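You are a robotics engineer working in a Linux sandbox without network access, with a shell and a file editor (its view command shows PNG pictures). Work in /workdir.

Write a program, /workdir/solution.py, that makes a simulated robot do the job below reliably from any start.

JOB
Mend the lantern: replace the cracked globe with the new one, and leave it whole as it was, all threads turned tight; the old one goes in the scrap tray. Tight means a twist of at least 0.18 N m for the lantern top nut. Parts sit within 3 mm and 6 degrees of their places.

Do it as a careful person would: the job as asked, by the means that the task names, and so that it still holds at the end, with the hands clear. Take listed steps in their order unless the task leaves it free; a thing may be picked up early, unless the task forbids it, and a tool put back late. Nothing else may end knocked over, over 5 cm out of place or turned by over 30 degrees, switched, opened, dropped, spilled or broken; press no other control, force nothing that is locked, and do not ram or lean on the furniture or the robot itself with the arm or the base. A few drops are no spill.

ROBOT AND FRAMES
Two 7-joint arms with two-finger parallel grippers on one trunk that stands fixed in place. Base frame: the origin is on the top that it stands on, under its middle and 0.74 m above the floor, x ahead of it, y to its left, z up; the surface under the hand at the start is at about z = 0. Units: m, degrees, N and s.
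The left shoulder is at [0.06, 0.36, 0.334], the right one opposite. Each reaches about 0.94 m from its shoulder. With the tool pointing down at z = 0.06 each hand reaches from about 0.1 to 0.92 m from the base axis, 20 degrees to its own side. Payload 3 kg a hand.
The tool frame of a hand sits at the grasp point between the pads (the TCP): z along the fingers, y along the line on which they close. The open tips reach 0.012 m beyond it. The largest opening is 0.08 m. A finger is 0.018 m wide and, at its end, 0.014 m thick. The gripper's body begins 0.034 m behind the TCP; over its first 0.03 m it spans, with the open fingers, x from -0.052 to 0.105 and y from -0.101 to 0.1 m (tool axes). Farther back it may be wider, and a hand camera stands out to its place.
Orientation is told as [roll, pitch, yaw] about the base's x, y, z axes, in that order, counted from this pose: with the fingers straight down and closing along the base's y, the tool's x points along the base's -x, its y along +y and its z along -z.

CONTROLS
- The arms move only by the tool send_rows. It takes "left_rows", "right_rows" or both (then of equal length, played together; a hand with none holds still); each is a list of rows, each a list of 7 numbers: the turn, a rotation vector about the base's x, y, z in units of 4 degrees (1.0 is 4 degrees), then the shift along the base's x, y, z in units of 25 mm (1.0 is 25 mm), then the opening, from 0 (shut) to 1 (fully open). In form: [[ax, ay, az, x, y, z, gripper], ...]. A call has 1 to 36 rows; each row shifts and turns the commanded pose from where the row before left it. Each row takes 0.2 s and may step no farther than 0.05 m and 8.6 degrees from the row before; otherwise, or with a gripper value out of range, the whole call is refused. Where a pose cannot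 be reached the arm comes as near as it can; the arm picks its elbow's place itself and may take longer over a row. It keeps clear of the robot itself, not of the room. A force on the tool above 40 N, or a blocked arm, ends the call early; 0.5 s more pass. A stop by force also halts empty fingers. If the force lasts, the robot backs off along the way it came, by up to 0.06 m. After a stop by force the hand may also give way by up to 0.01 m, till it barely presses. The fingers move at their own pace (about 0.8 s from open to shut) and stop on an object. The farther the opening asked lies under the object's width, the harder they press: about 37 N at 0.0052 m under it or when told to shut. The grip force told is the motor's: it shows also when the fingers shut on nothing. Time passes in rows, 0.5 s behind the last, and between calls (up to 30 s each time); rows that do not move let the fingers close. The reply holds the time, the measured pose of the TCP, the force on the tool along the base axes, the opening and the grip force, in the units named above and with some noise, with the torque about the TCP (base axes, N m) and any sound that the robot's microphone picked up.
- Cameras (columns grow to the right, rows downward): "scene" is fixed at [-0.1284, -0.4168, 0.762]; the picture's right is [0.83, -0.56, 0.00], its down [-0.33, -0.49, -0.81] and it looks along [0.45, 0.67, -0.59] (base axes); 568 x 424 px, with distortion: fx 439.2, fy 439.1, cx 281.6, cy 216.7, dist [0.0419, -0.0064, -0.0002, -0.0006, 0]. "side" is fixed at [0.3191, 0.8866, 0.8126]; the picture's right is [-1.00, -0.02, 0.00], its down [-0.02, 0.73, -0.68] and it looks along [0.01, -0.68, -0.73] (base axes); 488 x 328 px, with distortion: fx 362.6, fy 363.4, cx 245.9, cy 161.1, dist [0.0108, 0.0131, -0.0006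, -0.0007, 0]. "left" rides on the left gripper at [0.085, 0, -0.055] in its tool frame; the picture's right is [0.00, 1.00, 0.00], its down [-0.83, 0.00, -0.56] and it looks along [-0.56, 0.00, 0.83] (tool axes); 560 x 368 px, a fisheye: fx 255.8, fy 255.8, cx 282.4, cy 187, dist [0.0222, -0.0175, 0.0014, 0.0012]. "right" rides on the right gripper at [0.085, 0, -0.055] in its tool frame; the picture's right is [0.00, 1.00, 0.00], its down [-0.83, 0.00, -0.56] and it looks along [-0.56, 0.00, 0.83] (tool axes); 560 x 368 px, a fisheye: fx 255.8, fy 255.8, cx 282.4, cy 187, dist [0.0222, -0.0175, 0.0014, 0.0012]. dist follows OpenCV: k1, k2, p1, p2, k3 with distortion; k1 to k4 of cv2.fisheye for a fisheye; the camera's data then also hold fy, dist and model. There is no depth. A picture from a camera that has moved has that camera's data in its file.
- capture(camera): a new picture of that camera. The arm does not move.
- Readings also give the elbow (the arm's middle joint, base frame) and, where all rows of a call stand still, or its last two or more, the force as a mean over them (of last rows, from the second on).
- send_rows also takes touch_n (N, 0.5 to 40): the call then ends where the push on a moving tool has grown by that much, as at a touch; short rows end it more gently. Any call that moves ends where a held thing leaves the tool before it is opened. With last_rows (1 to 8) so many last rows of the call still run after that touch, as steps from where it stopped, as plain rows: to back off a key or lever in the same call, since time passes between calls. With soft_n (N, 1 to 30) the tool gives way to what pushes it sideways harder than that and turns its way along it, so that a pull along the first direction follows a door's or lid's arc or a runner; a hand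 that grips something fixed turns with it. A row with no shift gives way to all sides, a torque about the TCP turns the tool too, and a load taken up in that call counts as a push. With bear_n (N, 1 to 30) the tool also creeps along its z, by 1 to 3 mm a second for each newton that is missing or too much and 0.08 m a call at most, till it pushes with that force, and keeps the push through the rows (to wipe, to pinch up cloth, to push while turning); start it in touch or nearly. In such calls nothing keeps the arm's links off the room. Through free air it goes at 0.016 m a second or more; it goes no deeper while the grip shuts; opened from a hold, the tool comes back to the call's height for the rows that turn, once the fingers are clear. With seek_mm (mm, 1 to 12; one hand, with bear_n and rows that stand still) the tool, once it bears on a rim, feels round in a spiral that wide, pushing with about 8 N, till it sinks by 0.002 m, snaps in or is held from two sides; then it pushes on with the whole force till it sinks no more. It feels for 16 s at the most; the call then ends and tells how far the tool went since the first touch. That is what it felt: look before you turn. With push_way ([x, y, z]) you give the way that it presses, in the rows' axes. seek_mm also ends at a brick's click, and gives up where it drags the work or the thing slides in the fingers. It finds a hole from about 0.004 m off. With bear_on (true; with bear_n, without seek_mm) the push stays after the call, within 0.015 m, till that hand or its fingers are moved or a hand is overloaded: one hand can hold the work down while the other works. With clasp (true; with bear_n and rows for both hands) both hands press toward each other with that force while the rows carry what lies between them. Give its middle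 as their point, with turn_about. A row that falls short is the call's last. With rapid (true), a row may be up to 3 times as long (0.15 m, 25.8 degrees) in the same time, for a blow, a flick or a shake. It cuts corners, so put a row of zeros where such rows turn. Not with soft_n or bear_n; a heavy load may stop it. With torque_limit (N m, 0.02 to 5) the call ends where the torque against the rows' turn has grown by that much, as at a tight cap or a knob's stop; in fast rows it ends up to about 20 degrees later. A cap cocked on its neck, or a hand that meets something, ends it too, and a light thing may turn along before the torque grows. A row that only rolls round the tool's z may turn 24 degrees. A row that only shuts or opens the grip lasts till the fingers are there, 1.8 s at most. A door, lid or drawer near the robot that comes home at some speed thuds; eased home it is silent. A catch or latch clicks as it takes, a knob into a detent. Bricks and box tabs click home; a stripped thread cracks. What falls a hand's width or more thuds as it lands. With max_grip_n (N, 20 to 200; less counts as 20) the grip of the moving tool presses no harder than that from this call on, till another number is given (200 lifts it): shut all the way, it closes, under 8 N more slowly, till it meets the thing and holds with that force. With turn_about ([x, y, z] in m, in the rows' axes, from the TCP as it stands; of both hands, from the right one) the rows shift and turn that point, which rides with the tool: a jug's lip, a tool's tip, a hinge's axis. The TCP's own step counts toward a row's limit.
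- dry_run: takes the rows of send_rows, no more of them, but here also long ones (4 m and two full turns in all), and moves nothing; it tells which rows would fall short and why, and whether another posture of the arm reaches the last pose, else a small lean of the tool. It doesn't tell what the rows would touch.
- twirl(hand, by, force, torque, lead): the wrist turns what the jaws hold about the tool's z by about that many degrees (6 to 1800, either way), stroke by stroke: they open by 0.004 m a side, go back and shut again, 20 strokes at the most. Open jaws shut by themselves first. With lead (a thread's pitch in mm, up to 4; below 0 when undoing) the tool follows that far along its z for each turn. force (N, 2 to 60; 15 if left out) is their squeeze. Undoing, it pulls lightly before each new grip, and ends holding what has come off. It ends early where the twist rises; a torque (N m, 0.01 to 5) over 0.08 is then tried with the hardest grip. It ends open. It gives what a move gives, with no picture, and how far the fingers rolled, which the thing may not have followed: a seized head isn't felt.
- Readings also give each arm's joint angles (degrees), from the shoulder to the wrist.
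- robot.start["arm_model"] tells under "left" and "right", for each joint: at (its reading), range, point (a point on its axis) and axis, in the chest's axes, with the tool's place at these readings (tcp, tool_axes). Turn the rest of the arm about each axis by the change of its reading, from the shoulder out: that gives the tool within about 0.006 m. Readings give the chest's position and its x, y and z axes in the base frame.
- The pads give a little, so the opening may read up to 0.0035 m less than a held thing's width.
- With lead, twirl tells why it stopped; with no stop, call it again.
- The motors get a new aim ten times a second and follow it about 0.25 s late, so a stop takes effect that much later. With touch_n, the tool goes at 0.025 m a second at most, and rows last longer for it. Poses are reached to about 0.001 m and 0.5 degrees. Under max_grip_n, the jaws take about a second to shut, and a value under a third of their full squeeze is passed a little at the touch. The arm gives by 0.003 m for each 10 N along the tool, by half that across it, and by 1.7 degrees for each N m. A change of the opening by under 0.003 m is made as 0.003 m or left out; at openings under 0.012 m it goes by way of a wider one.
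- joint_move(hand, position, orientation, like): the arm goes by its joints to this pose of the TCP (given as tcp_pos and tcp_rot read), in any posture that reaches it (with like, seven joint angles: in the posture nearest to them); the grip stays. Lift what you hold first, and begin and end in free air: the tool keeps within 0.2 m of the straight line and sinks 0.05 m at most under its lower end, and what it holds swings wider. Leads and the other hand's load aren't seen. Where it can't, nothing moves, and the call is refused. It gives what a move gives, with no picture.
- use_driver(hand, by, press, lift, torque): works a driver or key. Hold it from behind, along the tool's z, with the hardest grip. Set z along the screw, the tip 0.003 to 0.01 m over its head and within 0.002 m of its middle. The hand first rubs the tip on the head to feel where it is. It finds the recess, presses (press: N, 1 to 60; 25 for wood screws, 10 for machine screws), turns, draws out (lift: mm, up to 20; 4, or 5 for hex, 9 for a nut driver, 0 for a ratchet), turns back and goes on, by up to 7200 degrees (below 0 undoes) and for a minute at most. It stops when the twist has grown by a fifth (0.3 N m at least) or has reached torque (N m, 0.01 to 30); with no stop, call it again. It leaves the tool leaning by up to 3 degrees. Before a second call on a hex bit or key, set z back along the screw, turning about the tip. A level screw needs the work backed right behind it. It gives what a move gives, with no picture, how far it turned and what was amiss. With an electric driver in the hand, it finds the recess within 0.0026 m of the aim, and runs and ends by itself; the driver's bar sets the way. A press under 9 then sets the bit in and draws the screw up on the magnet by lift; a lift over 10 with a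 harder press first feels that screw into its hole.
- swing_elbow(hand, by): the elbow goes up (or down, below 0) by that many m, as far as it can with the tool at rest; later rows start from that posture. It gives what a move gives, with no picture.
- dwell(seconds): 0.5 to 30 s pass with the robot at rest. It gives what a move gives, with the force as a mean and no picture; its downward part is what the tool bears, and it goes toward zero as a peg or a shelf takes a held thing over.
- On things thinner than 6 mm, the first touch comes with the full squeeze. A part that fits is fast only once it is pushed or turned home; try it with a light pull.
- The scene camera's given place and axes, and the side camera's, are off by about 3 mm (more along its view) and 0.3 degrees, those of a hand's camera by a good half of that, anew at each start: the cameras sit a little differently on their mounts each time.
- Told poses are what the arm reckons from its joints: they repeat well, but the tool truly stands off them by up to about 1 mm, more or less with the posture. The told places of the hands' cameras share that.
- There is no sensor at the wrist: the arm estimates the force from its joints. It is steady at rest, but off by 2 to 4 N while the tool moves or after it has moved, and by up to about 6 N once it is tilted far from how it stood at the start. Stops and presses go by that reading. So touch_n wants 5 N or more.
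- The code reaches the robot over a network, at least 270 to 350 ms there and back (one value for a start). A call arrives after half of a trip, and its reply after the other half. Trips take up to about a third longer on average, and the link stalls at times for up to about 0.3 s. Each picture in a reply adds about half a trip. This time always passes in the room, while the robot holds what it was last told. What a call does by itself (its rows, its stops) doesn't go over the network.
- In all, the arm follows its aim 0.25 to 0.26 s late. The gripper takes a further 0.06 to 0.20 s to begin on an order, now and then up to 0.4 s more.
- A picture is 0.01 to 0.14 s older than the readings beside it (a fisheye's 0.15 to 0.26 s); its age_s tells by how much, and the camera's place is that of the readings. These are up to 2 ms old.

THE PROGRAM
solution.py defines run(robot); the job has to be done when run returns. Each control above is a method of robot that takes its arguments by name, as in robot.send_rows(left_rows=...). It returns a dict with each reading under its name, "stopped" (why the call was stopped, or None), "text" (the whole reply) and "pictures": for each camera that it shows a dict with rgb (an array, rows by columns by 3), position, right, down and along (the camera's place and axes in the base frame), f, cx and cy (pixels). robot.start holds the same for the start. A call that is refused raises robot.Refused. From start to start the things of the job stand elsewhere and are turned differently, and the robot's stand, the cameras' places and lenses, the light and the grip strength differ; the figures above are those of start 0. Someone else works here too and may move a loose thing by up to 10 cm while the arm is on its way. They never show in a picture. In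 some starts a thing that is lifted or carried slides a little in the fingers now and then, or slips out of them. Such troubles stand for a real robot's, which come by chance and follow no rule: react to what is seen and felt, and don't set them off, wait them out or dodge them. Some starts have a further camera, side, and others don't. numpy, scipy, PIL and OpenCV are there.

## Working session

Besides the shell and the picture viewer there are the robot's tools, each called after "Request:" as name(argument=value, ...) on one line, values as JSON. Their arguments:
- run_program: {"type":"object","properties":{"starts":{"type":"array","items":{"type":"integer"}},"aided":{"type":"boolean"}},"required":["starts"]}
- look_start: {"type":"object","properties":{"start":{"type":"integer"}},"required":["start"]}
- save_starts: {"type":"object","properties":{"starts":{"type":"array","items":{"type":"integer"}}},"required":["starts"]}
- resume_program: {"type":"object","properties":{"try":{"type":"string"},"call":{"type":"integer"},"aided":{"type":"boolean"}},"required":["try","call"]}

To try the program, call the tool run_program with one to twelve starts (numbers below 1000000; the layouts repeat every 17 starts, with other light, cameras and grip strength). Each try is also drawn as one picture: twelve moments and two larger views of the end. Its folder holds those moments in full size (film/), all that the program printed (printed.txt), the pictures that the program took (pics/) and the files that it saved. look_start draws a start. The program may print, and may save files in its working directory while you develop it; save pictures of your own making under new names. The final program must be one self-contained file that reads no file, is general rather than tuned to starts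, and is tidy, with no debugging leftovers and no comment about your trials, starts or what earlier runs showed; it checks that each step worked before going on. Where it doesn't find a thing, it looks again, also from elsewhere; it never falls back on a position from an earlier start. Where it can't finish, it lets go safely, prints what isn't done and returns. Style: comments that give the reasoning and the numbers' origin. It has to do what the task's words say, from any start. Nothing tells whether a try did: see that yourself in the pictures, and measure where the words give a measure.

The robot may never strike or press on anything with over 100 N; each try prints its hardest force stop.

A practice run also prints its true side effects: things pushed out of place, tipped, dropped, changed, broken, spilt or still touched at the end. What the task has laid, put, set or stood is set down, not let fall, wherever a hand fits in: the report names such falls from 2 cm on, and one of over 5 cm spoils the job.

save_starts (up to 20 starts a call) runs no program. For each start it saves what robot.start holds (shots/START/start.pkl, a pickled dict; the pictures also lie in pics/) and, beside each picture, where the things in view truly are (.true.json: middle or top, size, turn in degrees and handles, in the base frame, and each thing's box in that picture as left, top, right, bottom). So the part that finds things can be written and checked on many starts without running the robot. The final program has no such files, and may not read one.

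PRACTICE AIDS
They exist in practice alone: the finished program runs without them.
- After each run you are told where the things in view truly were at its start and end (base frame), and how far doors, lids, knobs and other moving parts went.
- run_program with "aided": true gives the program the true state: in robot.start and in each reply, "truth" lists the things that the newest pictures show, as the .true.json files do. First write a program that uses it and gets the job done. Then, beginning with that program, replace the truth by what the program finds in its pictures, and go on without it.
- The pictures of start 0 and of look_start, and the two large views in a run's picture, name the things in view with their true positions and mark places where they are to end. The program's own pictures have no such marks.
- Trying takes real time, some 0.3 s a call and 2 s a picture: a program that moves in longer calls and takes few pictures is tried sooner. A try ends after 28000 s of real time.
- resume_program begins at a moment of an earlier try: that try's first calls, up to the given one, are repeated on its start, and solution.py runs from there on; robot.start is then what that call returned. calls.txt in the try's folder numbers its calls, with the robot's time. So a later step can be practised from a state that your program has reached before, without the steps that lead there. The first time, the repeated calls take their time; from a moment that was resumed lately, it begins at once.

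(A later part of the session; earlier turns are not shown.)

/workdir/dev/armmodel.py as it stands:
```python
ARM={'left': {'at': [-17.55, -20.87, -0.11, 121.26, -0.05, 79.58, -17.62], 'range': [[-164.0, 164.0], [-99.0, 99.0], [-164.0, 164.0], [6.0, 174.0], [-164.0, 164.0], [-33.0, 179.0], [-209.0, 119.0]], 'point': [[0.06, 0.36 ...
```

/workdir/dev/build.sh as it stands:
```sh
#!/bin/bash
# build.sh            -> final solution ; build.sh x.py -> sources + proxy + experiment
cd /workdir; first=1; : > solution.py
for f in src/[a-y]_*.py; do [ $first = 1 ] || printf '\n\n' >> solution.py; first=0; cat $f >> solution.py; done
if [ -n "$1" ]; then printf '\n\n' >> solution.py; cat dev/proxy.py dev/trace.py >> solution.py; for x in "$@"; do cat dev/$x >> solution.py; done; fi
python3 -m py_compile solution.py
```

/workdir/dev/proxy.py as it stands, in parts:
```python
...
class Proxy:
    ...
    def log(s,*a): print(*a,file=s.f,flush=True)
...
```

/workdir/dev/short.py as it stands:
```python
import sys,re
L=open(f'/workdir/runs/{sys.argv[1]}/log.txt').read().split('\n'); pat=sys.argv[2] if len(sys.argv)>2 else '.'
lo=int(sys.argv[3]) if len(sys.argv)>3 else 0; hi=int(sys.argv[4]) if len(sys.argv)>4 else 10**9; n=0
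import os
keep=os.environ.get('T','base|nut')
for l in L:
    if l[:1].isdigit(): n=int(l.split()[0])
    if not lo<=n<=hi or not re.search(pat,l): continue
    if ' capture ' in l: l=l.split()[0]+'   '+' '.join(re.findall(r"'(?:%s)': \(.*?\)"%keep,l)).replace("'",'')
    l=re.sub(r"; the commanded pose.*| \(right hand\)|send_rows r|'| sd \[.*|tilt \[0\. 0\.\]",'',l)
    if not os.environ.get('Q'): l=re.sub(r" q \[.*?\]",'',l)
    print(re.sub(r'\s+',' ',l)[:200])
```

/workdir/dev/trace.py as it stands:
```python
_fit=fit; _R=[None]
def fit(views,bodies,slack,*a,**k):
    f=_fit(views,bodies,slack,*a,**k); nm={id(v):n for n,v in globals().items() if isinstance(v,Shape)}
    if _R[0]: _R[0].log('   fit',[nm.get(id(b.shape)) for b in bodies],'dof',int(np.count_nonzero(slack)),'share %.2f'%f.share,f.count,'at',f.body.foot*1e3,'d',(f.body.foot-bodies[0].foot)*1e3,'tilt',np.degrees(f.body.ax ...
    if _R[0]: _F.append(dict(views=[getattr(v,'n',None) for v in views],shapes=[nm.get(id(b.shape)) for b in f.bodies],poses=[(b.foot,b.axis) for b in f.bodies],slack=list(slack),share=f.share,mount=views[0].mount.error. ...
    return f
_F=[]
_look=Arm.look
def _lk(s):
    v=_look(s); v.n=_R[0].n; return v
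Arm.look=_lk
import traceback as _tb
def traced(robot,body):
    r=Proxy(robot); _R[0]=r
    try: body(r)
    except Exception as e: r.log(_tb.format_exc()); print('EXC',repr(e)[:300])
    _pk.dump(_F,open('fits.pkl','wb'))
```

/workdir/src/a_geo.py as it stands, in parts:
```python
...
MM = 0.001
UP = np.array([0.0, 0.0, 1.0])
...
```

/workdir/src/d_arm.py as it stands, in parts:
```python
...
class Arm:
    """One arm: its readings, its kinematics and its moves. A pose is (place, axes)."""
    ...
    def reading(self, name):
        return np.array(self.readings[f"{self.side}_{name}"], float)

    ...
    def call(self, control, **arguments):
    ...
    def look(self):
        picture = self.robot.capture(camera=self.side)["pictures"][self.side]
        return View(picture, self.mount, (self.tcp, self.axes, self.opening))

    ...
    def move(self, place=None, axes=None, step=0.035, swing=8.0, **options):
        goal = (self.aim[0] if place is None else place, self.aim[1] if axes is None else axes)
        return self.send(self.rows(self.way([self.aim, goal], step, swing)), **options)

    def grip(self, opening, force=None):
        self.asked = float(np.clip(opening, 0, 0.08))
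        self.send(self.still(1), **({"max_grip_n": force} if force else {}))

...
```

```bash
cd /workdir && grep -h "twirl" runs/020_start{5,3,14,0}/log.txt | sed -E 's/ q \[[^]]*\]//' | cut -c1-420; echo; n=$(grep -m1 "twirl" runs/020_start5/log.txt | cut -d' ' -f1); python3 dev/short.py 020_start5 . $((n-24)) $((n+22)) | grep -v dry
```

```text
235 t434.8 twirl r 0 {'by': -360, 'force': 20, 'lead': -1.0} [0.5596, 0.1724, 0.2084] [0.3, 0.0, -147.9] F [-1.0, -0.6, 0.3] Mz -0.2 w 0.0395 0.1 fingers rolled: -360.0 | strokes: 5
287 t569.0 twirl r 0 {'by': -360, 'force': 20, 'lead': -1.0} [0.5614, 0.1816, 0.2075] [-0.1, 0.0, 90.8] F [-0.7, 0.2, 1.9] Mz -0.25 w 0.0395 0.0 fingers rolled: -360.0 | strokes: 5
335 t715.1 twirl r 0 {'by': -360, 'force': 20, 'lead': -1.0} [0.5612, 0.1816, 0.2078] [-0.3, 0.1, -29.8] F [-0.7, 0.4, 0.8] Mz -0.09 w 0.0395 0.0 fingers rolled: -360.0 | strokes: 7
388 t836.9 twirl r 0 {'by': -360, 'force': 20, 'lead': -1.0} [0.5599, 0.1837, 0.2083] [0.3, 0.2, -148.2] F [-0.6, -0.9, 0.7] Mz -0.1 w 0.0395 0.0 fingers rolled: -360.0 | strokes: 4
439 t964.2 twirl r 0 {'by': -360, 'force': 20, 'lead': -1.0} [0.562, 0.1866, 0.2122] [-0.1, 0.0, -107.0] F [-0.1, -0.7, 0.2] Mz -0.22 w 0.0255 18.8 fingers rolled: -342.0 | strokes: 6 | stopped: it has come off its thread and is still held
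241 t406.9 twirl r 0 {'by': -360, 'force': 20, 'lead': -1.0} [0.3808, 0.1569, 0.2115] [-0.1, 0.0, -76.6] F [-1.1, -1.9, -1.8] Mz -0.05 w 0.0249 19.6 fingers rolled: -180.0 | strokes: 2 | stopped: it has come off its thread and is still held
981 t1550.5 twirl r 0 {'by': -360, 'force': 20, 'lead': -1.0} [0.3847, 0.1569, 0.2109] [0.0, -0.2, -76.9] F [-0.2, -2.9, -1.6] Mz -0.09 w 0.0246 19.0 fingers rolled: -180.0 | strokes: 2 | stopped: it has come off its thread and is still held
242 t424.7 twirl r 0 {'by': -360, 'force': 20, 'lead': -1.0} [0.2458, 0.1352, 0.2133] [0.0, 0.1, -64.8] F [-0.1, 1.1, -2.7] Mz -0.12 w 0.0251 23.1 fingers rolled: -180.0 | strokes: 2 | stopped: it has come off its thread and is still held
238 t411.0 twirl r 0 {'by': -360, 'force': 20, 'lead': -1.0} [0.3287, 0.1875, 0.2122] [0.1, 0.1, -70.7] F [1.0, 0.4, -2.3] Mz 0.08 w 0.0244 19.7 fingers rolled: -180.0 | strokes: 2 | stopped: it has come off its thread and is still held

211 base: (560, 170, 99, 37, 0) nut: (560, 170, 199, -61, 0)
 fit [BASE, RING, HOOD] dof 3 share 0.80 383 at [559.95 171.06 0.62] d [ 0.89 -0.84 0.62] 
 fit [NUT] dof 3 share 0.87 101 at [560.79 171.05 193.14] d [ 0.61 0.65 -0.26] 
NUT 5.52 true 5.5 yaw nut -61 hood 37 base 37 [0.56, 0.17]
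212 t358.6 1 [0.5605, 0.1711, 0.2471] [-0.3, 0.2, -42.3] F [-1.3, -0.6, 0.9] Mz -0.18 w 0.0422 0.0 
213 t361.1 8 {touch_n: 8} [0.5596, 0.1704, 0.2113] [-0.3, 0.2, -42.3] F [-0.8, -0.7, 1.7] Mz -0.03 w 0.0422 0.0 
214 t362.6 1 {max_grip_n: 200} [0.5598, 0.1708, 0.2122] [-0.2, 0.2, -42.3] F [-1.2, -0.9, 3.3] Mz -0.07 w 0.0251 38.9 
215 t364.0 3 [0.56, 0.1709, 0.2122] [0.0, 0.3, -42.3] F [-5.0, -4.4, 15.2] Mz -0.08 w 0.0247 39.0 
216 t371.7 34 [0.5606, 0.1709, 0.2123] [0.2, 0.3, -132.6] F [-0.8, -4.3, 15.2] Mz -0.18 w 0.0247 39.0 
217 t373.1 3 [0.5603, 0.1709, 0.2124] [0.2, -0.1, -132.6] F [-0.7, -1.6, 4.2] Mz -0.16 w 0.0247 38.8 
218 t374.4 1 [0.5597, 0.1713, 0.211] [0.2, -0.2, -132.6] F [-1.1, -1.5, 1.3] Mz -0.13 w 0.0418 0.1 
219 t376.2 5 [0.5604, 0.1709, 0.2514] [0.2, -0.1, -132.6] F [-0.7, -0.4, 0.6] Mz -0.16 w 0.0418 0.1 
222 t381.5 18 [0.56, 0.1708, 0.2516] [-0.1, -0.2, 84.6] F [-0.1, 0.4, 0.5] Mz -0.08 w 0.0418 0.0 
224 t385.9 16 [0.5594, 0.1712, 0.2517] [0.0, 0.2, -42.7] F [-2.0, 0.5, 1.4] Mz -0.08 w 0.0418 0.0 
226 t387.3 1 [0.56, 0.1709, 0.2473] [0.0, 0.2, -42.4] F [-0.4, -1.1, 1.2] Mz -0.11 w 0.0418 0.1 
227 base: (560, 170, 99, 38, 0) nut: (560, 171, 199, -151, 0)
 fit [BASE, RING, HOOD] dof 3 share 0.83 378 at [560.07 171.07 0.48] d [0.12 0.02 0.48] 
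 fit [NUT] dof 3 share 0.90 101 at [560.85 171.14 192.92] d [-0.06 0.08 -0.08] 
NUT 5.44 true 5.5 yaw nut -151 hood 38 base 38 [0.56, 0.17]
230 t392.9 17 [0.5599, 0.171, 0.2469] [0.1, 0.1, 92.7] F [-0.4, -0.5, 0.4] Mz -0.09 w 0.0418 0.1 
231 base: (560, 170, 99, 38, 0) nut: (560, 171, 199, -151, 0)
 fit [BASE, RING, HOOD] dof 3 share 0.85 376 at [560.22 171.36 0.09] d [0.15 0.29 0.09] 
 fit [NUT] dof 3 share 0.92 103 at [560.46 171.6 194.28] d [-0.54 0.17 1.75] 
NUT 7.19 true 5.5 yaw nut -151 hood 38 base 38 [0.56, 0.17]
232 t394.6 1 [0.5599, 0.171, 0.2469] [0.1, 0.1, 92.5] F [-0.3, -0.8, 0.5] Mz -0.09 w 0.0418 0.0 
233 t397.1 8 {touch_n: 8} [0.5599, 0.1712, 0.2078] [0.1, 0.1, 92.5] F [-0.9, -0.1, 0.2] Mz -0.17 w 0.0418 0.1 
234 t398.5 1 {max_grip_n: 200} [0.5599, 0.1713, 0.208] [0.1, 0.1, 92.5] F [-0.8, -0.3, 0.2] Mz -0.13 w 0.0247 39.0 
235 t434.8 twirl r 0 {by: -360, force: 20, lead: -1.0} [0.5596, 0.1724, 0.2084] [0.3, 0.0, -147.9] F [-1.0, -0.6, 0.3] Mz -0.2 w 0.0395 0.1 fingers rolled: -360.0 | strokes: 5
STEP back_off right held None stack [old globe, ring, hood, nut] trouble Unfinished(the nut does not come off) {base: [560.2, 171.4, 0.1], old globe: [560.2, 171.4, 77.1], ring: [560.2, 171.4, 141.1],
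236 t436.0 1 [0.5596, 0.1724, 0.2084] [0.3, 0.0, -147.9] F [-1.1, -0.6, 0.5] Mz -0.18 w 0.0251 38.8 
237 t437.4 1 [0.5596, 0.1724, 0.2084] [0.3, 0.0, -147.9] F [-1.0, -0.5, 0.4] Mz -0.18 w 0.041 0.0 
238 t438.9 3 [0.5595, 0.1718, 0.2386] [0.3, 0.0, -147.9] F [0.1, 0.1, 0.5] Mz -0.23 w 0.041 0.0 
STEP take_nut_off right held None stack [old globe, ring, hood, nut] trouble None {base: [560.2, 171.4, 0.1], old globe: [560.2, 171.4, 77.1], ring: [560.2, 171.4, 141.1], hood: [560.2, 171.4, 162.1],
240 t440.5 1 [0.5599, 0.1727, 0.2466] [0.3, 0.0, -147.9] F [-0.6, 0.5, 1.0] Mz -0.13 w 0.041 0.1 
241 t441.8 swing_elbow r 0 {by: 0.2} [0.5599, 0.1726, 0.2472] [0.2, 0.0, -147.9] F [-0.7, 0.2, 1.2] Mz -0.13 w 0.041 0.1 right hand out of reach, approached as far as the arm can: row 1
243 t446.6 18 [0.559, 0.1718, 0.2468] [0.3, -0.1, 68.2] F [-0.6, 0.2, 1.1] Mz -0.09 w 0.041 0.1 
245 t450.6 14 [0.5588, 0.1721, 0.2465] [0.0, 0.1, -43.3] F [-0.8, -0.6, 0.3] Mz -0.13 w 0.041 0.1 
246 base: (561, 173, 99, -169, 0) nut: (561, 173, 199, 164, 0)
 fit [BASE, RING, HOOD] dof 3 share 0.84 380 at [561.02 174.19 1.05] d [0.81 2.83 1.05] 
 fit [NUT] dof 3 share 0.92 103 at [561.31 174.28 193.92] d [ 0.04 -0.14 -1.32] 
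NUT 5.87 true 5.5 yaw nut 164 hood -170 base -169 [0.561, 0.173]
247 t452.3 1 [0.5603, 0.1744, 0.2468] [0.0, 0.1, -43.1] F [-0.5, -0.6, 0.1] Mz -0.13 w 0.041 0.0 
248 t454.6 7 {touch_n: 8} [0.5604, 0.1746, 0.2127] [0.0, 0.1, -43.1] F [-0.4, -0.8, 1.5] Mz -0.09 w 0.041 0.0 
249 t455.9 1 {max_grip_n: 200} [0.5601, 0.1743, 0.2129] [0.0, 0.1, -43.1] F [-2.2, -2.1, 1.9] Mz -0.09 w 0.0243 39.1 
250 t457.3 3 [0.5606, 0.1747, 0.213] [0.0, 0.1, -43.1] F [-5.8, -4.6, 14.0] Mz -0.16 w 0.0243 39.2 
251 t464.9 34 [0.5608, 0.1758, 0.2124] [0.1, 0.4, -134.0] F [-3.8, -2.5, 13.8] Mz -0.46 w 0.0239 39.0 
252 t466.4 3 [0.5605, 0.1755, 0.2124] [0.0, 0.2, -133.6] F [-1.1, 2.6, 3.7] Mz -0.26 w 0.0239 38.8 
253 t467.7 1 [0.5612, 0.1749, 0.2112] [0.0, 0.2, -133.1] F [-1.2, 0.3, 2.0] Mz -0.07 w 0.0422 0.0 
254 t469.5 5 [0.5604, 0.1746, 0.2518] [0.0, 0.2, -133.1] F [-1.0, 0.0, 1.4] Mz -0.17 w 0.0422 0.0 
257 t474.8 18 [0.5604, 0.1745, 0.2513] [0.0, -0.1, 83.8] F [-0.8, -0.3, 1.4] Mz -0.21 w 0.0422 0.2 
```

```bash
cd /workdir && ls runs | tr '\n' ' '; for d in runs/012_*; do echo "== $d"; T='base|nut' python3 dev/short.py $(basename $d) "twirl|capture" | awk '/twirl/{print; getline x; if (x !~ /twirl/) print x; else print x}' | sed -E 's/ F \[[^]]*\]//; s/ \[[-0-9., ]*\] Mz/ Mz/; s/twirl r 0//; s/fingers rolled/rolled/' | grep -E "by: -|base" | head -7 | cut -c1-175; done
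```

```text
002_start0 003_start0 004_start0 005_start0 006_start0 007_start1 007_start12 007_start2 007_start3 007_start4 007_start5 008_start0 009_start0 010_start0 010_start2 011_start0 011_start2 011_start7 012_start0 012_start1 012_start10 012_start11 012_start13 012_start14 012_start2 012_start3 012_start4 012_start6 012_start8 012_start9 013_start0 014_start0 015_start0 016_start0 018_start12 018_start14 018_start3 018_start5 019_start0 019_start14 019_start3 019_start5 020_start0 020_start14 020_start3 020_start5 == runs/012_start0
78 t153.5  {by: -720, force: 20, lead: -1.0} [0.3279, 0.1871, 0.2023] Mz 0.07 w 0.0392 0.0 rolled: -720.0 | strokes: 6
80 t217.1  {by: -720, force: 20, lead: -1.0} [0.3281, 0.187, 0.2043] Mz 0.11 w 0.0392 0.0 rolled: -720.0 | strokes: 6
82 t266.9  {by: -720, force: 20, lead: -1.0} [0.3274, 0.1865, 0.2101] Mz 0.1 w 0.0252 17.0 rolled: -700.0 | strokes: 5 | stopped: it has come of
84 base: (328, 187, 99, -11, 0) nut: (328, 187, 205, 18, 0)
== runs/012_start1
78 t153.9  {by: -720, force: 20, lead: -1.0} [0.2853, 0.0804, 0.2019] Mz -0.05 w 0.0395 0.1 rolled: -720.0 | strokes: 6
80 t218.2  {by: -720, force: 20, lead: -1.0} [0.2835, 0.0821, 0.2041] Mz -0.05 w 0.0403 0.1 rolled: -720.0 | strokes: 6
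82 t283.9  {by: -720, force: 20, lead: -1.0} [0.2827, 0.0837, 0.2064] Mz -0.13 w 0.0402 0.0 rolled: -720.0 | strokes: 6
84 t350.1  {by: -720, force: 20, lead: -1.0} [0.2803, 0.0801, 0.2078] Mz -0.21 w 0.0395 0.0 rolled: -720.0 | strokes: 6
86 t395.2  {by: -720, force: 20, lead: -1.0} [0.2782, 0.08, 0.2128] Mz -0.11 w 0.0254 17.6 rolled: -491.0 | strokes: 6 | stopped: it has come o
88 base: (278, 81, 99, 39, 0) nut: (278, 81, 206, -122, 0)
== runs/012_start10
78 t151.1  {by: -720, force: 20, lead: -1.0} [0.31, 0.1455, 0.2023] Mz -0.13 w 0.0392 0.1 rolled: -720.0 | strokes: 6
80 t217.8  {by: -720, force: 20, lead: -1.0} [0.31, 0.1457, 0.2035] Mz -0.19 w 0.0395 0.0 rolled: -720.0 | strokes: 6
82 t284.9  {by: -720, force: 20, lead: -1.0} [0.3102, 0.1456, 0.2058] Mz -0.05 w 0.0392 0.0 rolled: -720.0 | strokes: 6
84 t295.0  {by: -720, force: 20, lead: -1.0} [0.3087, 0.1481, 0.2109] Mz -0.18 w 0.0255 20.4 rolled: -160.0 | strokes: 2 | stopped: it has come off
== runs/012_start11
83 t147.5  {by: -720, force: 20, lead: -1.0} [0.3769, 0.183, 0.2028] Mz 0.07 w 0.0394 0.0 rolled: -720.0 | strokes: 5
85 t205.3  {by: -720, force: 20, lead: -1.0} [0.3762, 0.1824, 0.2046] Mz 0.09 w 0.0394 0.1 rolled: -720.0 | strokes: 5
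87 t264.5  {by: -720, force: 20, lead: -1.0} [0.3763, 0.1819, 0.2066] Mz -0.02 w 0.0394 0.1 rolled: -720.0 | strokes: 5
89 t280.0  {by: -720, force: 20, lead: -1.0} [0.3767, 0.1827, 0.2122] Mz -0.02 w 0.0255 20.3 rolled: -220.0 | strokes: 2 | stopped: it has come of
== runs/012_start13
79 t158.1  {by: -720, force: 20, lead: -1.0} [0.2013, 0.0924, 0.2024] Mz -0.14 w 0.04 0.0 rolled: -720.0 | strokes: 6
81 t221.7  {by: -720, force: 20, lead: -1.0} [0.2017, 0.0917, 0.2042] Mz 0.03 w 0.04 0.0 rolled: -720.0 | strokes: 6
83 t287.3  {by: -720, force: 20, lead: -1.0} [0.2015, 0.0916, 0.2063] Mz 0.09 w 0.0392 0.1 rolled: -720.0 | strokes: 6
85 t344.5  {by: -720, force: 20, lead: -1.0} [0.2014, 0.09, 0.2123] Mz 0.07 w 0.0244 19.5 rolled: -661.0 | strokes: 6 | stopped: it has come off
== runs/012_start14
77 t154.5  {by: -720, force: 20, lead: -1.0} [0.2401, 0.1313, 0.2033] Mz -0.22 w 0.0393 0.1 rolled: -720.0 | strokes: 6
79 t220.9  {by: -720, force: 20, lead: -1.0} [0.2403, 0.1323, 0.204] Mz -0.07 w 0.0405 0.0 rolled: -720.0 | strokes: 6
81 t273.7  {by: -720, force: 20, lead: -1.0} [0.241, 0.1328, 0.2113] Mz -0.16 w 0.0253 16.3 rolled: -710.0 | strokes: 5 | stopped: it has come of
83 base: (242, 133, 99, -104, 0) nut: (241, 133, 204, -69, 0)
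== runs/012_start2
78 t152.8  {by: -720, force: 20, lead: -1.0} [0.2079, 0.118, 0.2034] Mz 0.0 w 0.0394 0.0 rolled: -720.0 | strokes: 6
80 t216.3  {by: -720, force: 20, lead: -1.0} [0.2075, 0.1183, 0.2035] Mz 0.08 w 0.0396 0.1 rolled: -720.0 | strokes: 6
82 t281.9  {by: -720, force: 20, lead: -1.0} [0.2074, 0.1181, 0.2062] Mz 0.09 w 0.0403 0.1 rolled: -720.0 | strokes: 6
84 t321.9  {by: -720, force: 20, lead: -1.0} [0.2071, 0.1207, 0.2112] Mz 0.02 w 0.0254 19.6 rolled: -312.0 | strokes: 6 | stopped: it has come of
== runs/012_start3
78 t149.9  {by: -720, force: 20, lead: -1.0} [0.3784, 0.1568, 0.2033] Mz 0.2 w 0.0396 0.0 rolled: -720.0 | strokes: 6
80 t212.8  {by: -720, force: 20, lead: -1.0} [0.3784, 0.1564, 0.2034] Mz 0.03 w 0.0396 0.0 rolled: -720.0 | strokes: 6
82 t263.1  {by: -720, force: 20, lead: -1.0} [0.3777, 0.1562, 0.212] Mz 0.13 w 0.0255 18.1 rolled: -700.0 | strokes: 5 | stopped: it has come of
84 base: (378, 157, 99, -58, 0) nut: (378, 156, 204, -29, 0)
== runs/012_start4
77 t154.7  {by: -720, force: 20, lead: -1.0} [0.2789, 0.1105, 0.203] Mz 0.19 w 0.0405 0.1 rolled: -720.0 | strokes: 6
79 t223.9  {by: -720, force: 20, lead: -1.0} [0.278, 0.113, 0.2053] Mz -0.08 w 0.0393 0.1 rolled: -720.0 | strokes: 6
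81 t289.3  {by: -720, force: 20, lead: -1.0} [0.278, 0.1133, 0.2057] Mz 0.23 w 0.0384 0.1 rolled: -720.0 | strokes: 6
83 t354.9  {by: -720, force: 20, lead: -1.0} [0.2791, 0.1136, 0.2075] Mz 0.13 w 0.0386 0.1 rolled: -720.0 | strokes: 6
85 t392.2  {by: -720, force: 20, lead: -1.0} [0.2787, 0.1134, 0.2118] Mz 0.05 w 0.0253 20.6 rolled: -410.0 | strokes: 5 | stopped: it has come of
87 base: (278, 114, 99, -41, 0) nut: (278, 114, 204, -41, 0)
== runs/012_start6
81 t154.3  {by: -720, force: 20, lead: -1.0} [0.1964, 0.0977, 0.2026] Mz 0.0 w 0.0392 0.1 rolled: -720.0 | strokes: 6
83 t218.1  {by: -720, force: 20, lead: -1.0} [0.1965, 0.0983, 0.2042] Mz -0.07 w 0.0392 0.0 rolled: -720.0 | strokes: 6
85 t283.2  {by: -720, force: 20, lead: -1.0} [0.1965, 0.0979, 0.2068] Mz 0.01 w 0.0403 0.0 rolled: -720.0 | strokes: 6
87 t293.4  {by: -720, force: 20, lead: -1.0} [0.1967, 0.0988, 0.2114] Mz -0.15 w 0.0256 18.8 rolled: -170.0 | strokes: 2 | stopped: it has come
== runs/012_start8
78 t153.1  {by: -720, force: 20, lead: -1.0} [0.2685, 0.0695, 0.2025] Mz 0.04 w 0.0395 0.1 rolled: -720.0 | strokes: 6
80 t217.0  {by: -720, force: 20, lead: -1.0} [0.2679, 0.0698, 0.204] Mz -0.01 w 0.0395 0.1 rolled: -720.0 | strokes: 6
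82 t281.6  {by: -720, force: 20, lead: -1.0} [0.268, 0.0701, 0.2059] Mz 0.1 w 0.0395 0.1 rolled: -720.0 | strokes: 6
84 t353.9  {by: -720, force: 20, lead: -1.0} [0.2683, 0.0674, 0.2074] Mz 0.18 w 0.0395 0.1 rolled: -720.0 | strokes: 7
86 t393.1  {by: -720, force: 20, lead: -1.0} [0.2653, 0.0583, 0.2125] Mz 0.02 w 0.0245 20.2 rolled: -302.0 | strokes: 6 | stopped: it has come o
88 base: (268, 62, 99, -43, 0) nut: (268, 62, 205, 172, 1)
== runs/012_start9
79 t153.4  {by: -720, force: 20, lead: -1.0} [0.2791, 0.0795, 0.2028] Mz -0.01 w 0.0395 0.1 rolled: -720.0 | strokes: 6
81 t219.1  {by: -720, force: 20, lead: -1.0} [0.2791, 0.0797, 0.2041] Mz 0.05 w 0.0395 0.1 rolled: -720.0 | strokes: 6
83 t284.1  {by: -720, force: 20, lead: -1.0} [0.2792, 0.0796, 0.2061] Mz 0.11 w 0.0395 0.1 rolled: -720.0 | strokes: 6
85 t307.1  {by: -720, force: 20, lead: -1.0} [0.2765, 0.0807, 0.2115] Mz 0.1 w 0.0255 18.1 rolled: -310.0 | strokes: 3 | stopped: it has come of
```

```bash
cd /workdir && cat dev/armmodel.py | cut -c1-300; echo; cat dev/e12.py; sed -n '232,237p' runs/020_start5/calls.txt | cut -c1-200; head -3 runs/020_start5/calls.txt; wc -l runs/020_start5/calls.txt; grep -n twirl runs/020_start5/calls.txt | cut -c1-160
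```

```text
ARM={'left': {'at': [-17.55, -20.87, -0.11, 121.26, -0.05, 79.58, -17.62], 'range': [[-164.0, 164.0], [-99.0, 99.0], [-164.0, 164.0], [6.0, 174.0], [-164.0, 164.0], [-33.0, 179.0], [-209.0, 119.0]], 'point': [[0.06, 0.36, 0.0], [0.06, 0.36, 0.0], [-0.0473, 0.3261, 0.2953], [0.0261, 0.3494, 0.3247], 

import re
def run(robot):
    def body(r):
        j=Job(r); a=j.arm; l=j.other
        a.move(np.array([0.40,-0.05,0.36]),tool_axes(45))
        for b,q2,q4 in [(53,0,110),(90,0,40),(120,0,30),(120,20,30)]:
            q=np.radians([-b,q2,0,q4,0,180-q2-q4,0]); p,R,_,_=l.forward(q)
            rep=l.call('joint_move',hand='left',position=list(p),orientation=list(Rotation.from_matrix(R@FINGERS_DOWN).as_euler('xyz',degrees=True)),like=list(np.degrees(q)))
            r.log('PARK',b,q2,q4,p,np.degrees(l.joints))
            for d in(-20,-45,-70):
              for tw,sl in((0,0),(90,0),(-90,0),(90,45),(-90,45)):
                out=[]
                for z in(0.06,0.13,0.2,0.27,0.34):
                    P=lambda s:l.shoulder*[1,1,0]+s*level(d)+z*UP
                    R=tool_axes(a.bearing(P(0.2))+tw,sl)
                    way=a.way([a.aim,(P(0.40),R)],0.2,40); n=len(way)-1
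                    way+=[(P(s),R) for s in np.arange(0.39,0.11,-0.01)]
                    t=robot.dry_run(right_rows=a.rows(way))['text']; m=re.search(r'short: row (\d+)',t)
                    s=0.40-0.01*(int(m.group(1))-n) if m else 0.11
                    out.append(round(s*100)); _D.append((np.degrees(l.joints),P(s),R,t[:160]))
                r.log('  dir',d,'tw',tw,'sl',sl,out)
        _pk.dump(_D,open('probe.pkl','wb'))
    traced(robot,body)
_D=[]
232 394.6 s send_rows
233 397.1 s send_rows
234 398.5 s send_rows
235 434.8 s twirl
236 436.0 s send_rows
237 437.4 s send_rows
1 0.3 s dry_run
2 1.4 s send_rows
3 1.8 s dry_run
861 runs/020_start5/calls.txt
235:235 434.8 s twirl
287:287 569.0 s twirl
335:335 715.1 s twirl
388:388 836.9 s twirl
439:439 964.2 s twirl
```

```bash
cd /workdir && cat > dev/e14.py <<'EOF'
def run(robot):
    def body(r):
        st=dict(r.start); st['arm_model']=ARM; a=Arm(r,st,'right')
        def rep(tag):
            T=r.truth; n=T.get('lantern top nut'); b=T.get('gas lantern base')
            if n and b: r.log('R',tag,'tcp',a.tcp*1e3,'F',a.reading('force'),'Mz',a.reading('moment')[2],'w',a.opening,'nut',n['centre'],n['yaw'],n['tilt'],'base',b['centre'],b['yaw'],b['tilt'],'rel',(n['yaw']-b['yaw'])%360)
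        a.grip(0,200); a.look(); rep('grip'); p=a.aim[0].copy()
        for z in (1,2,3,4,5,6,0):
            a.move(p+z*MM*UP,step=0.002); a.call('dwell',seconds=1.0); rep('lift %d'%z)
        a.look(); rep('end')
    traced(robot,body)
EOF
dev/build.sh armmodel.py e14.py
```

```text
(no output)
```

Request:
resume_program(try="020_start5", call=234, aided=true)

```text
start 5: the program ran to its end; ended at 422 s after 17 calls; force stops 0; side effects: lamp nut is still touched; picture: runs/021_start5/film.png
truly, at the start (base frame, m): gas lantern base middle [0.548, 0.17, 0.099], turned 25.0 degrees; new globe middle [0.406, 0.009, 0.035], turned 64.0 degrees; lantern hood middle [0.548, 0.17, 0.174], turned 25.0 degrees; lantern top nut middle [0.548, 0.17, 0.193], turned 25.0 degrees; cracked globe middle [0.548, 0.17, 0.112], turned 25.0 degrees; scrap tray top [0.38, 0.31, 0.004], turned 90.0 degrees; scrap tray middle [0.38, 0.31, 0.015], turned 90.0 degrees
truly, at the end (base frame, m): gas lantern base middle [0.56, 0.17, 0.099], turned 38.0 degrees; new globe middle [0.406, 0.009, 0.035], turned 64.0 degrees; lantern hood middle [0.56, 0.17, 0.175], turned 38.0 degrees; lantern top nut middle [0.56, 0.17, 0.199], turned -152.0 degrees; cracked globe middle [0.56, 0.171, 0.112], turned 38.0 degrees; scrap tray top [0.38, 0.31, 0.004], turned 90.0 degrees; scrap tray middle [0.38, 0.31, 0.015], turned 90.0 degrees; leaflet middle [0.179, -0.02, 0.133], turned 87.0 degrees
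```

Request:
resume_program(try="020_start5", call=235, aided=true)

```text
start 5: the program ran to its end; ended at 460 s after 17 calls; force stops 0; side effects: lamp nut is still touched; picture: runs/022_start5/film.png
truly, at the start (base frame, m): gas lantern base middle [0.548, 0.17, 0.099], turned 25.0 degrees; new globe middle [0.406, 0.009, 0.035], turned 64.0 degrees; lantern hood middle [0.548, 0.17, 0.174], turned 25.0 degrees; lantern top nut middle [0.548, 0.17, 0.193], turned 25.0 degrees; cracked globe middle [0.548, 0.17, 0.112], turned 25.0 degrees; scrap tray top [0.38, 0.31, 0.004], turned 90.0 degrees; scrap tray middle [0.38, 0.31, 0.015], turned 90.0 degrees
truly, at the end (base frame, m): gas lantern base middle [0.561, 0.173, 0.099], turned -169.0 degrees; new globe middle [0.406, 0.009, 0.035], turned 64.0 degrees; lantern hood middle [0.561, 0.173, 0.175], turned -170.0 degrees; lantern top nut middle [0.561, 0.173, 0.199], turned 164.0 degrees; cracked globe middle [0.561, 0.172, 0.112], turned -170.0 degrees; scrap tray top [0.38, 0.31, 0.004], turned 90.0 degrees; scrap tray middle [0.38, 0.31, 0.015], turned 90.0 degrees; leaflet middle [0.179, -0.02, 0.133], turned 87.0 degrees
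```

```bash
cd /workdir; for d in $(ls -d runs/02[1-9]*); do echo == $d; grep -E "^R |Trace|Error" $d/log.txt | cut -c1-220; done
```

```text
== runs/021_start5
R grip tcp [560.1 171.2 208.1] F [-0.9 -0.1  0.1] Mz -0.15 w 0.0247 nut [0.56, 0.171, 0.199] -151.0 0 base [0.56, 0.17, 0.099] 38.0 0 rel 171.0
R lift 1 tcp [560.1 171.3 208.8] F [-0.5 -0.1  0.1] Mz -0.15 w 0.0247 nut [0.56, 0.171, 0.2] -152.0 0 base [0.56, 0.17, 0.099] 38.0 0 rel 170.0
R lift 2 tcp [560.1 171.1 209.4] F [-0.8  0.2  0.4] Mz -0.18 w 0.0247 nut [0.56, 0.171, 0.201] -152.0 0 base [0.56, 0.17, 0.099] 38.0 0 rel 170.0
R lift 3 tcp [560.2 171.3 211.5] F [-0.9  0.5 -0.3] Mz -0.19 w 0.0247 nut [0.56, 0.171, 0.203] -152.0 0 base [0.56, 0.17, 0.099] 38.0 0 rel 170.0
R lift 4 tcp [560.1 171.2 212.4] F [-0.5 -0.2 -0.3] Mz -0.16 w 0.0247 nut [0.56, 0.171, 0.204] -152.0 0 base [0.56, 0.17, 0.099] 38.0 0 rel 170.0
R lift 5 tcp [559.9 171.1 212.9] F [-0.8  0.   0.7] Mz -0.17 w 0.0247 nut [0.56, 0.171, 0.205] -152.0 0 base [0.56, 0.17, 0.099] 38.0 0 rel 170.0
R lift 6 tcp [560. 171. 214.] F [-1.   0.1  0.9] Mz -0.16 w 0.0247 nut [0.56, 0.171, 0.205] -152.0 0 base [0.56, 0.17, 0.099] 38.0 0 rel 170.0
R lift 0 tcp [560.  170.8 208.1] F [-0.9 -1.3  0. ] Mz -0.06 w 0.0247 nut [0.56, 0.17, 0.199] -152.0 0 base [0.56, 0.17, 0.099] 38.0 0 rel 170.0
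R end tcp [560.  170.8 208.1] F [-0.9 -1.3  0. ] Mz -0.06 w 0.0247 nut [0.56, 0.17, 0.199] -152.0 0 base [0.56, 0.17, 0.099] 38.0 0 rel 170.0
== runs/022_start5
R grip tcp [559.5 172.4 208.4] F [-1.1 -0.6  0.5] Mz -0.18 w 0.0251 nut [0.561, 0.173, 0.199] 164.0 0 base [0.561, 0.173, 0.099] -169.0 0 rel 333.0
R lift 1 tcp [559.4 172.7 210.1] F [-0.6  0.3 -1. ] Mz -0.21 w 0.0251 nut [0.561, 0.173, 0.201] 164.0 0 base [0.561, 0.173, 0.099] -169.0 0 rel 333.0
R lift 2 tcp [559.4 172.7 210.2] F [-0.5  0.3 -1.1] Mz -0.21 w 0.0251 nut [0.561, 0.173, 0.201] 164.0 0 base [0.561, 0.173, 0.099] -169.0 0 rel 333.0
R lift 3 tcp [560.2 171.9 211.1] F [-0.8  0.2 -0.2] Mz -0.24 w 0.0251 nut [0.561, 0.173, 0.202] 164.0 0 base [0.561, 0.173, 0.099] -169.0 0 rel 333.0
R lift 4 tcp [559.7 172.7 211.8] F [-0.4 -1.  -0.8] Mz -0.23 w 0.0251 nut [0.561, 0.173, 0.203] 164.0 0 base [0.561, 0.173, 0.099] -169.0 0 rel 333.0
R lift 5 tcp [558.8 172.  213.6] F [-1.1 -0.8 -0.4] Mz -0.19 w 0.0251 nut [0.56, 0.173, 0.205] 164.0 0 base [0.561, 0.173, 0.099] -169.0 0 rel 333.0
R lift 6 tcp [559.6 172.8 214.5] F [-1.2 -0.4 -1.3] Mz -0.21 w 0.0251 nut [0.561, 0.174, 0.206] 164.0 0 base [0.561, 0.173, 0.099] -169.0 0 rel 333.0
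R lift 0 tcp [559.9 172.4 208.2] F [-0.1  2.7  0.4] Mz -0.11 w 0.0251 nut [0.561, 0.173, 0.199] 164.0 0 base [0.561, 0.173, 0.099] -169.0 0 rel 333.0
R end tcp [559.9 172.4 208.2] F [-0.1  2.7  0.4] Mz -0.11 w 0.0251 nut [0.561, 0.173, 0.199] 164.0 0 base [0.561, 0.173, 0.099] -169.0 0 rel 333.0
```

```bash
cd /workdir && for s in 5 3; do echo "=== $s"; n=$(awk '/^[0-9]/{n=$1} /LOWER new globe/{print n; exit}' runs/020_start$s/log.txt); T='base|new' python3 dev/short.py 020_start$s . $((n-3)) $((n+24)) | grep -v dry | sed -E "s/\{base.*//" ; done
```

```text
=== 5
544 base: (562, 186, 99, 27, 0) new: (559, 188, 253, 71, 0)
 fit [NEW_GLOBE] dof 3 share 0.28 78 at [562.98 187.38 214.27] d [ 0.07 0.1 -4.08] tilt [-0.13 -0.25]
 fit [NEW_GLOBE] dof 3 share 0.28 78 at [562.99 187.38 214.22] d [ 0.08 0.1 -1.12] tilt [-0.13 -0.25]
 fit [NEW_GLOBE] dof 3 share 0.28 78 at [562.99 187.38 214.19] d [0.08 0.1 1.85] tilt [-0.13 -0.25]
 fit [BASE] dof 3 share 0.70 342 at [562.14 187.22 0.02] d [-0.47 0.08 0.02] 
545 t1119.2 1 [0.5619, 0.186, 0.2765] [0.4, 45.1, -27.3] F [-1.0, -2.1, 0.7] Mz -0.38 w 0.0551 17.0 
546 t1127.3 36 {touch_n: 6} [0.5611, 0.1862, 0.2044] [0.4, 45.1, -27.3] F [-1.3, -2.8, 1.5] Mz -0.44 w 0.0551 16.5 
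547 t1134.9 36 {touch_n: 6} [0.5612, 0.1865, 0.1432] [0.5, 45.1, -27.3] F [-1.7, -1.6, 1.5] Mz -0.44 w 0.0551 19.4 stopped in row 34: the force on the tool changed by as much as was asked
LOWER new globe 8.8 in_hand [-40.69 1.09 40.44]
548 t1135.9 1 [0.5612, 0.1865, 0.1473] [0.4, 45.1, -27.3] F [-1.4, -1.5, 1.0] Mz -0.48 w 0.0551 19.5 
549 t1137.0 1 [0.5618, 0.186, 0.1471] [0.5, 45.1, -27.3] F [-1.7, -1.7, 1.5] Mz -0.48 w 0.0551 19.6 
550 t1138.8 9 {touch_n: 6} [0.5623, 0.1857, 0.1432] [0.5, 45.1, -27.3] F [-0.8, -1.4, 2.2] Mz -0.39 w 0.0551 19.2 stopped in row 5: the force on the tool changed by as much as was asked
LOWER new globe 8.8 in_hand [-40.69 1.09 40.44]
551 t1139.9 1 [0.562, 0.1859, 0.1476] [0.4, 45.1, -27.3] F [-1.1, -1.1, 0.4] Mz -0.42 w 0.0551 19.6 
552 t1141.0 1 [0.5624, 0.1867, 0.1465] [0.4, 45.1, -27.3] F [-2.2, -0.7, 0.7] Mz -0.45 w 0.0551 19.9 
553 t1142.9 9 {touch_n: 6} [0.5634, 0.1867, 0.143] [0.5, 45.1, -27.2] F [-1.4, -1.5, 1.0] Mz -0.4 w 0.0551 19.3 stopped in row 6: the force on the tool changed by as much as was asked
LOWER new globe 8.6 in_hand [-40.69 1.09 40.44]
554 t1144.0 1 [0.5626, 0.1862, 0.1473] [0.4, 45.1, -27.3] F [-0.9, -2.0, 0.2] Mz -0.48 w 0.0551 19.1 
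555 t1145.0 1 [0.5621, 0.1879, 0.1467] [0.5, 45.1, -27.3] F [-0.5, -2.1, 0.0] Mz -0.42 w 0.0551 18.9 
556 t1146.9 9 {touch_n: 6} [0.5625, 0.188, 0.1431] [0.5, 45.1, -27.2] F [-1.8, -1.5, 1.6] Mz -0.4 w 0.0551 19.2 stopped in row 5: the force on the tool changed by as much as was asked
LOWER new globe 8.7 in_hand [-40.69 1.09 40.44]
557 t1147.9 1 [0.5618, 0.1872, 0.147] [0.5, 45.1, -27.3] F [-1.9, -2.9, -0.4] Mz -0.53 w 0.0551 19.1 
558 t1149.0 1 [0.5606, 0.1873, 0.1473] [0.5, 45.1, -27.3] F [-1.7, -2.5, -0.7] Mz -0.5 w 0.0551 19.1 
559 t1150.8 9 {touch_n: 6} [0.5605, 0.1873, 0.1432] [0.5, 45.1, -27.2] F [-1.9, -2.3, 2.0] Mz -0.53 w 0.0551 19.4 stopped in row 5: the force on the tool changed by as much as was asked
LOWER new globe 8.8 in_hand [-40.69 1.09 40.44]
560 t1151.9 1 [0.5591, 0.1873, 0.1467] [0.4, 45.1, -27.3] F [-1.8, -1.2, 1.4] Mz -0.52 w 0.0551 19.9 
561 t1152.9 1 [0.5593, 0.1859, 0.1468] [0.5, 45.1, -27.3] F [-1.6, -1.2, 1.0] Mz -0.52 w 0.0551 19.5 
562 t1154.9 9 {touch_n: 6} [0.5595, 0.1861, 0.1431] [0.4, 45.1, -27.3] F [-1.3, -1.4, 1.1] Mz -0.47 w 0.0551 19.2 stopped in row 5: the force on the tool changed by as much as was asked
LOWER new globe 8.7 in_hand [-40.69 1.09 40.44]
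563 t1155.9 1 [0.5594, 0.1859, 0.1471] [0.4, 45.1, -27.3] F [-0.5, -1.9, -0.6] Mz -0.5 w 0.0551 19.5 
564 t1157.0 1 [0.5603, 0.184, 0.1471] [0.5, 45.1, -27.3] F [-0.8, -0.8, 1.1] Mz -0.42 w 0.0551 19.2 
565 t1158.9 9 {touch_n: 6} [0.5602, 0.184, 0.1431] [0.4, 45.1, -27.3] F [-0.1, -1.5, 2.2] Mz -0.41 w 0.0551 19.1 stopped in row 5: the force on the tool changed by as much as was asked
LOWER new globe 8.7 in_hand [-40.69 1.09 40.44]
566 t1160.0 1 [0.5604, 0.1839, 0.1472] [0.4, 45.1, -27.3] F [-0.6, -1.2, 0.7] Mz -0.43 w 0.0551 19.4 
567 t1161.1 1 [0.5626, 0.1843, 0.1473] [0.5, 45.1, -27.3] F [-1.8, -0.9, -0.7] Mz -0.45 w 0.0551 19.2 
568 t1163.0 9 {touch_n: 6} [0.5624, 0.1843, 0.1429] [0.4, 45.1, -27.3] F [-2.9, -1.4, 1.5] Mz -0.47 w 0.0551 18.6 stopped in row 5: the force on the tool changed by as much as was asked
LOWER new globe 8.5 in_hand [-40.69 1.09 40.44]
569 t1164.1 1 [0.5623, 0.1845, 0.1466] [0.4, 45.1, -27.3] F [-2.8, -2.1, -0.2] Mz -0.53 w 0.0551 19.4 
570 t1165.1 1 [0.5645, 0.1863, 0.1465] [0.4, 45.1, -27.3] F [-2.5, -1.0, 1.3] Mz -0.42 w 0.0551 19.4 
571 t1167.8 9 {touch_n: 6} [0.565, 0.1858, 0.1353] [0.4, 44.8, -27.2] F [-2.1, -2.6, 1.8] Mz -0.58 w 0.0551 19.2 stopped in row 9: the force on the tool changed by as much as was asked
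LOWER new globe 0.9 in_hand [-40.69 1.09 40.44]
=== 3
344 t549.8 1 [0.3813, 0.1552, 0.2762] [-0.2, 45.0, 103.1] F [-3.3, -3.9, -0.6] Mz 0.17 w 0.0549 19.0 
345 t557.8 36 {touch_n: 6} [0.381, 0.1552, 0.2045] [-0.2, 45.0, 103.1] F [-1.4, -4.2, 1.6] Mz -0.1 w 0.0549 18.9 
346 t565.8 36 {touch_n: 6} [0.3813, 0.155, 0.1348] [0.1, 45.1, 103.3] F [-3.4, -6.1, 5.0] Mz 0.11 w 0.0549 19.7 
347 t567.2 3 {touch_n: 6} [0.3818, 0.1562, 0.1345] [0.1, 45.0, 103.3] F [-2.0, -5.1, 0.6] Mz 0.07 w 0.0549 19.5 stopped in row 3: the force on the tool changed by as much as was asked
LOWER new globe 1.0 in_hand [-40.45 0.07 40.44]
348 t568.7 1 [0.3808, 0.1556, 0.1348] [0.1, 45.0, 103.3] F [-2.4, -4.9, 0.2] Mz 0.07 w 0.0801 0.2 
349 t571.5 10 [0.3813, 0.1547, 0.2319] [0.1, 45.0, 103.3] F [-1.5, -2.3, -3.9] Mz -0.04 w 0.0801 0.0 
350 base: (381, 157, 99, -57, 0) new: (381, 156, 112, 1, 0)
 fit [BASE] dof 3 share 0.81 388 at [381.38 154.77 -0.12] d [ 0.09 0.06 -0.12] 
 fit [NEW_GLOBE] dof 5 share 0.69 65 at [381.79 155.58 77.24] d [ 0.05 -0.66 0.37] tilt [-0.35 -0.8 ]
 fit [NEW_GLOBE] dof 5 share 0.62 66 at [384.91 156.26 79.01] d [-1.84 0.02 2.14] tilt [-2.96 -1.91]
 fit [NEW_GLOBE] dof 5 share 0.69 65 at [381.71 158.37 76.98] d [-0.04 -2.88 0.1 ] tilt [-0.3 -3.17]
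 fit [NEW_GLOBE] dof 5 share 0.65 66 at [378.26 155.58 78.73] d [ 1.51 -0.66 1.85] tilt [ 2.91 -1.28]
 fit [NEW_GLOBE] dof 5 share 0.82 65 at [382.7 151.81 76.54] d [ 0.95 0.57 -0.33] tilt [-1.25 2.88]
STEP back_off right held None stack [new globe] trouble Unfinished(the new globe sits askew) 
351 t573.1 1 [0.3814, 0.1546, 0.2316] [0.1, 45.0, 103.3] F [-1.4, -2.4, -4.0] Mz -0.04 w 0.0801 0.2 
352 t574.1 1 [0.3814, 0.1546, 0.2316] [0.1, 45.0, 103.3] F [-1.5, -2.3, -3.9] Mz -0.04 w 0.0801 0.1 
353 t575.6 3 [0.3809, 0.1549, 0.2623] [0.1, 45.0, 103.4] F [-3.3, -3.1, 0.0] Mz 0.0 w 0.0801 0.0 
STEP pick right held None stack [new globe] trouble None 
356 t577.3 1 [0.3811, 0.1547, 0.262] [0.1, 45.0, 102.8] F [-3.1, -2.7, -0.1] Mz 0.07 w 0.0801 0.0 
358 t578.5 1 [0.3816, 0.1543, 0.2319] [0.1, 45.1, 102.8] F [-3.2, -4.1, 0.2] Mz 0.17 w 0.0801 0.1 
359 base: (381, 157, 99, -57, 0) new: (381, 156, 112, 1, 0)
 fit [BASE] dof 3 share 0.84 388 at [381.31 154.95 -0.12] d [-0.06 0.18 -0.12] 
 fit [NEW_GLOBE] dof 5 share 0.83 65 at [382.32 151.69 77.09] d [-0.32 -0.3 0.54] tilt [-0.93 3.09]
360 t580.0 1 [0.3815, 0.1543, 0.2317] [0.1, 45.0, 102.8] F [-3.2, -4.3, 0.1] Mz 0.17 w 0.0801 0.1 
361 t584.9 20 {touch_n: 8} [0.3808, 0.1546, 0.136] [0.1, 45.1, 102.9] F [-1.0, -4.3, 1.9] Mz -0.18 w 0.0801 0.0 
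362 t587.0 1 {max_grip_n: 20} [0.381, 0.1545, 0.136] [0.1, 45.0, 102.8] F [-0.8, -4.3, 2.0] Mz -0.18 w 0.0549 19.6 
363 base: (381, 157, 99, -57, 0) new: (381, 156, 112, 1, 0)
 fit [NEW_GLOBE] dof 3 share 0.79 85 at [381.82 151.59 77.82] d [0.22 0.06 0.72] tilt [-0.64 3.15]
364 t593.2 24 [0.3814, 0.1545, 0.2775] [0.1, 45.0, 102.8] F [-0.3, -3.3, -2.3] Mz -0.17 w 0.0549 19.1 
STEP seat right held new globe stack [] trouble None 
367 t594.9 1 [0.3808, 0.1548, 0.2778] [-0.4, 41.8, 102.5] F [-0.3, -3.6, -1.5] Mz -0.07 w 0.0549 19.0 
369 base: (381, 157, 99, -57, 0) new: (380, 158, 254, 2, 3)
 fit [NEW_GLOBE] dof 3 share 0.87 84 at [380.99 155.25 218.97] d [-0.28 0.11 -0.57] tilt [-0.29 -0.05]
 fit [BASE] dof 3 share 0.81 341 at [381.31 154.67 -0.52] d [-0. -0.28 -0.52] 
370 t596.7 1 [0.3812, 0.1536, 0.2776] [-0.4, 41.8, 102.5] F [0.0, -3.2, -0.8] Mz -0.04 w 0.0549 19.2 
371 t604.7 36 {touch_n: 6} [0.3817, 0.1536, 0.2053] [-0.3, 41.9, 102.6] F [-2.7, -4.6, 0.8] Mz 0.02 w 0.0549 19.2 
```

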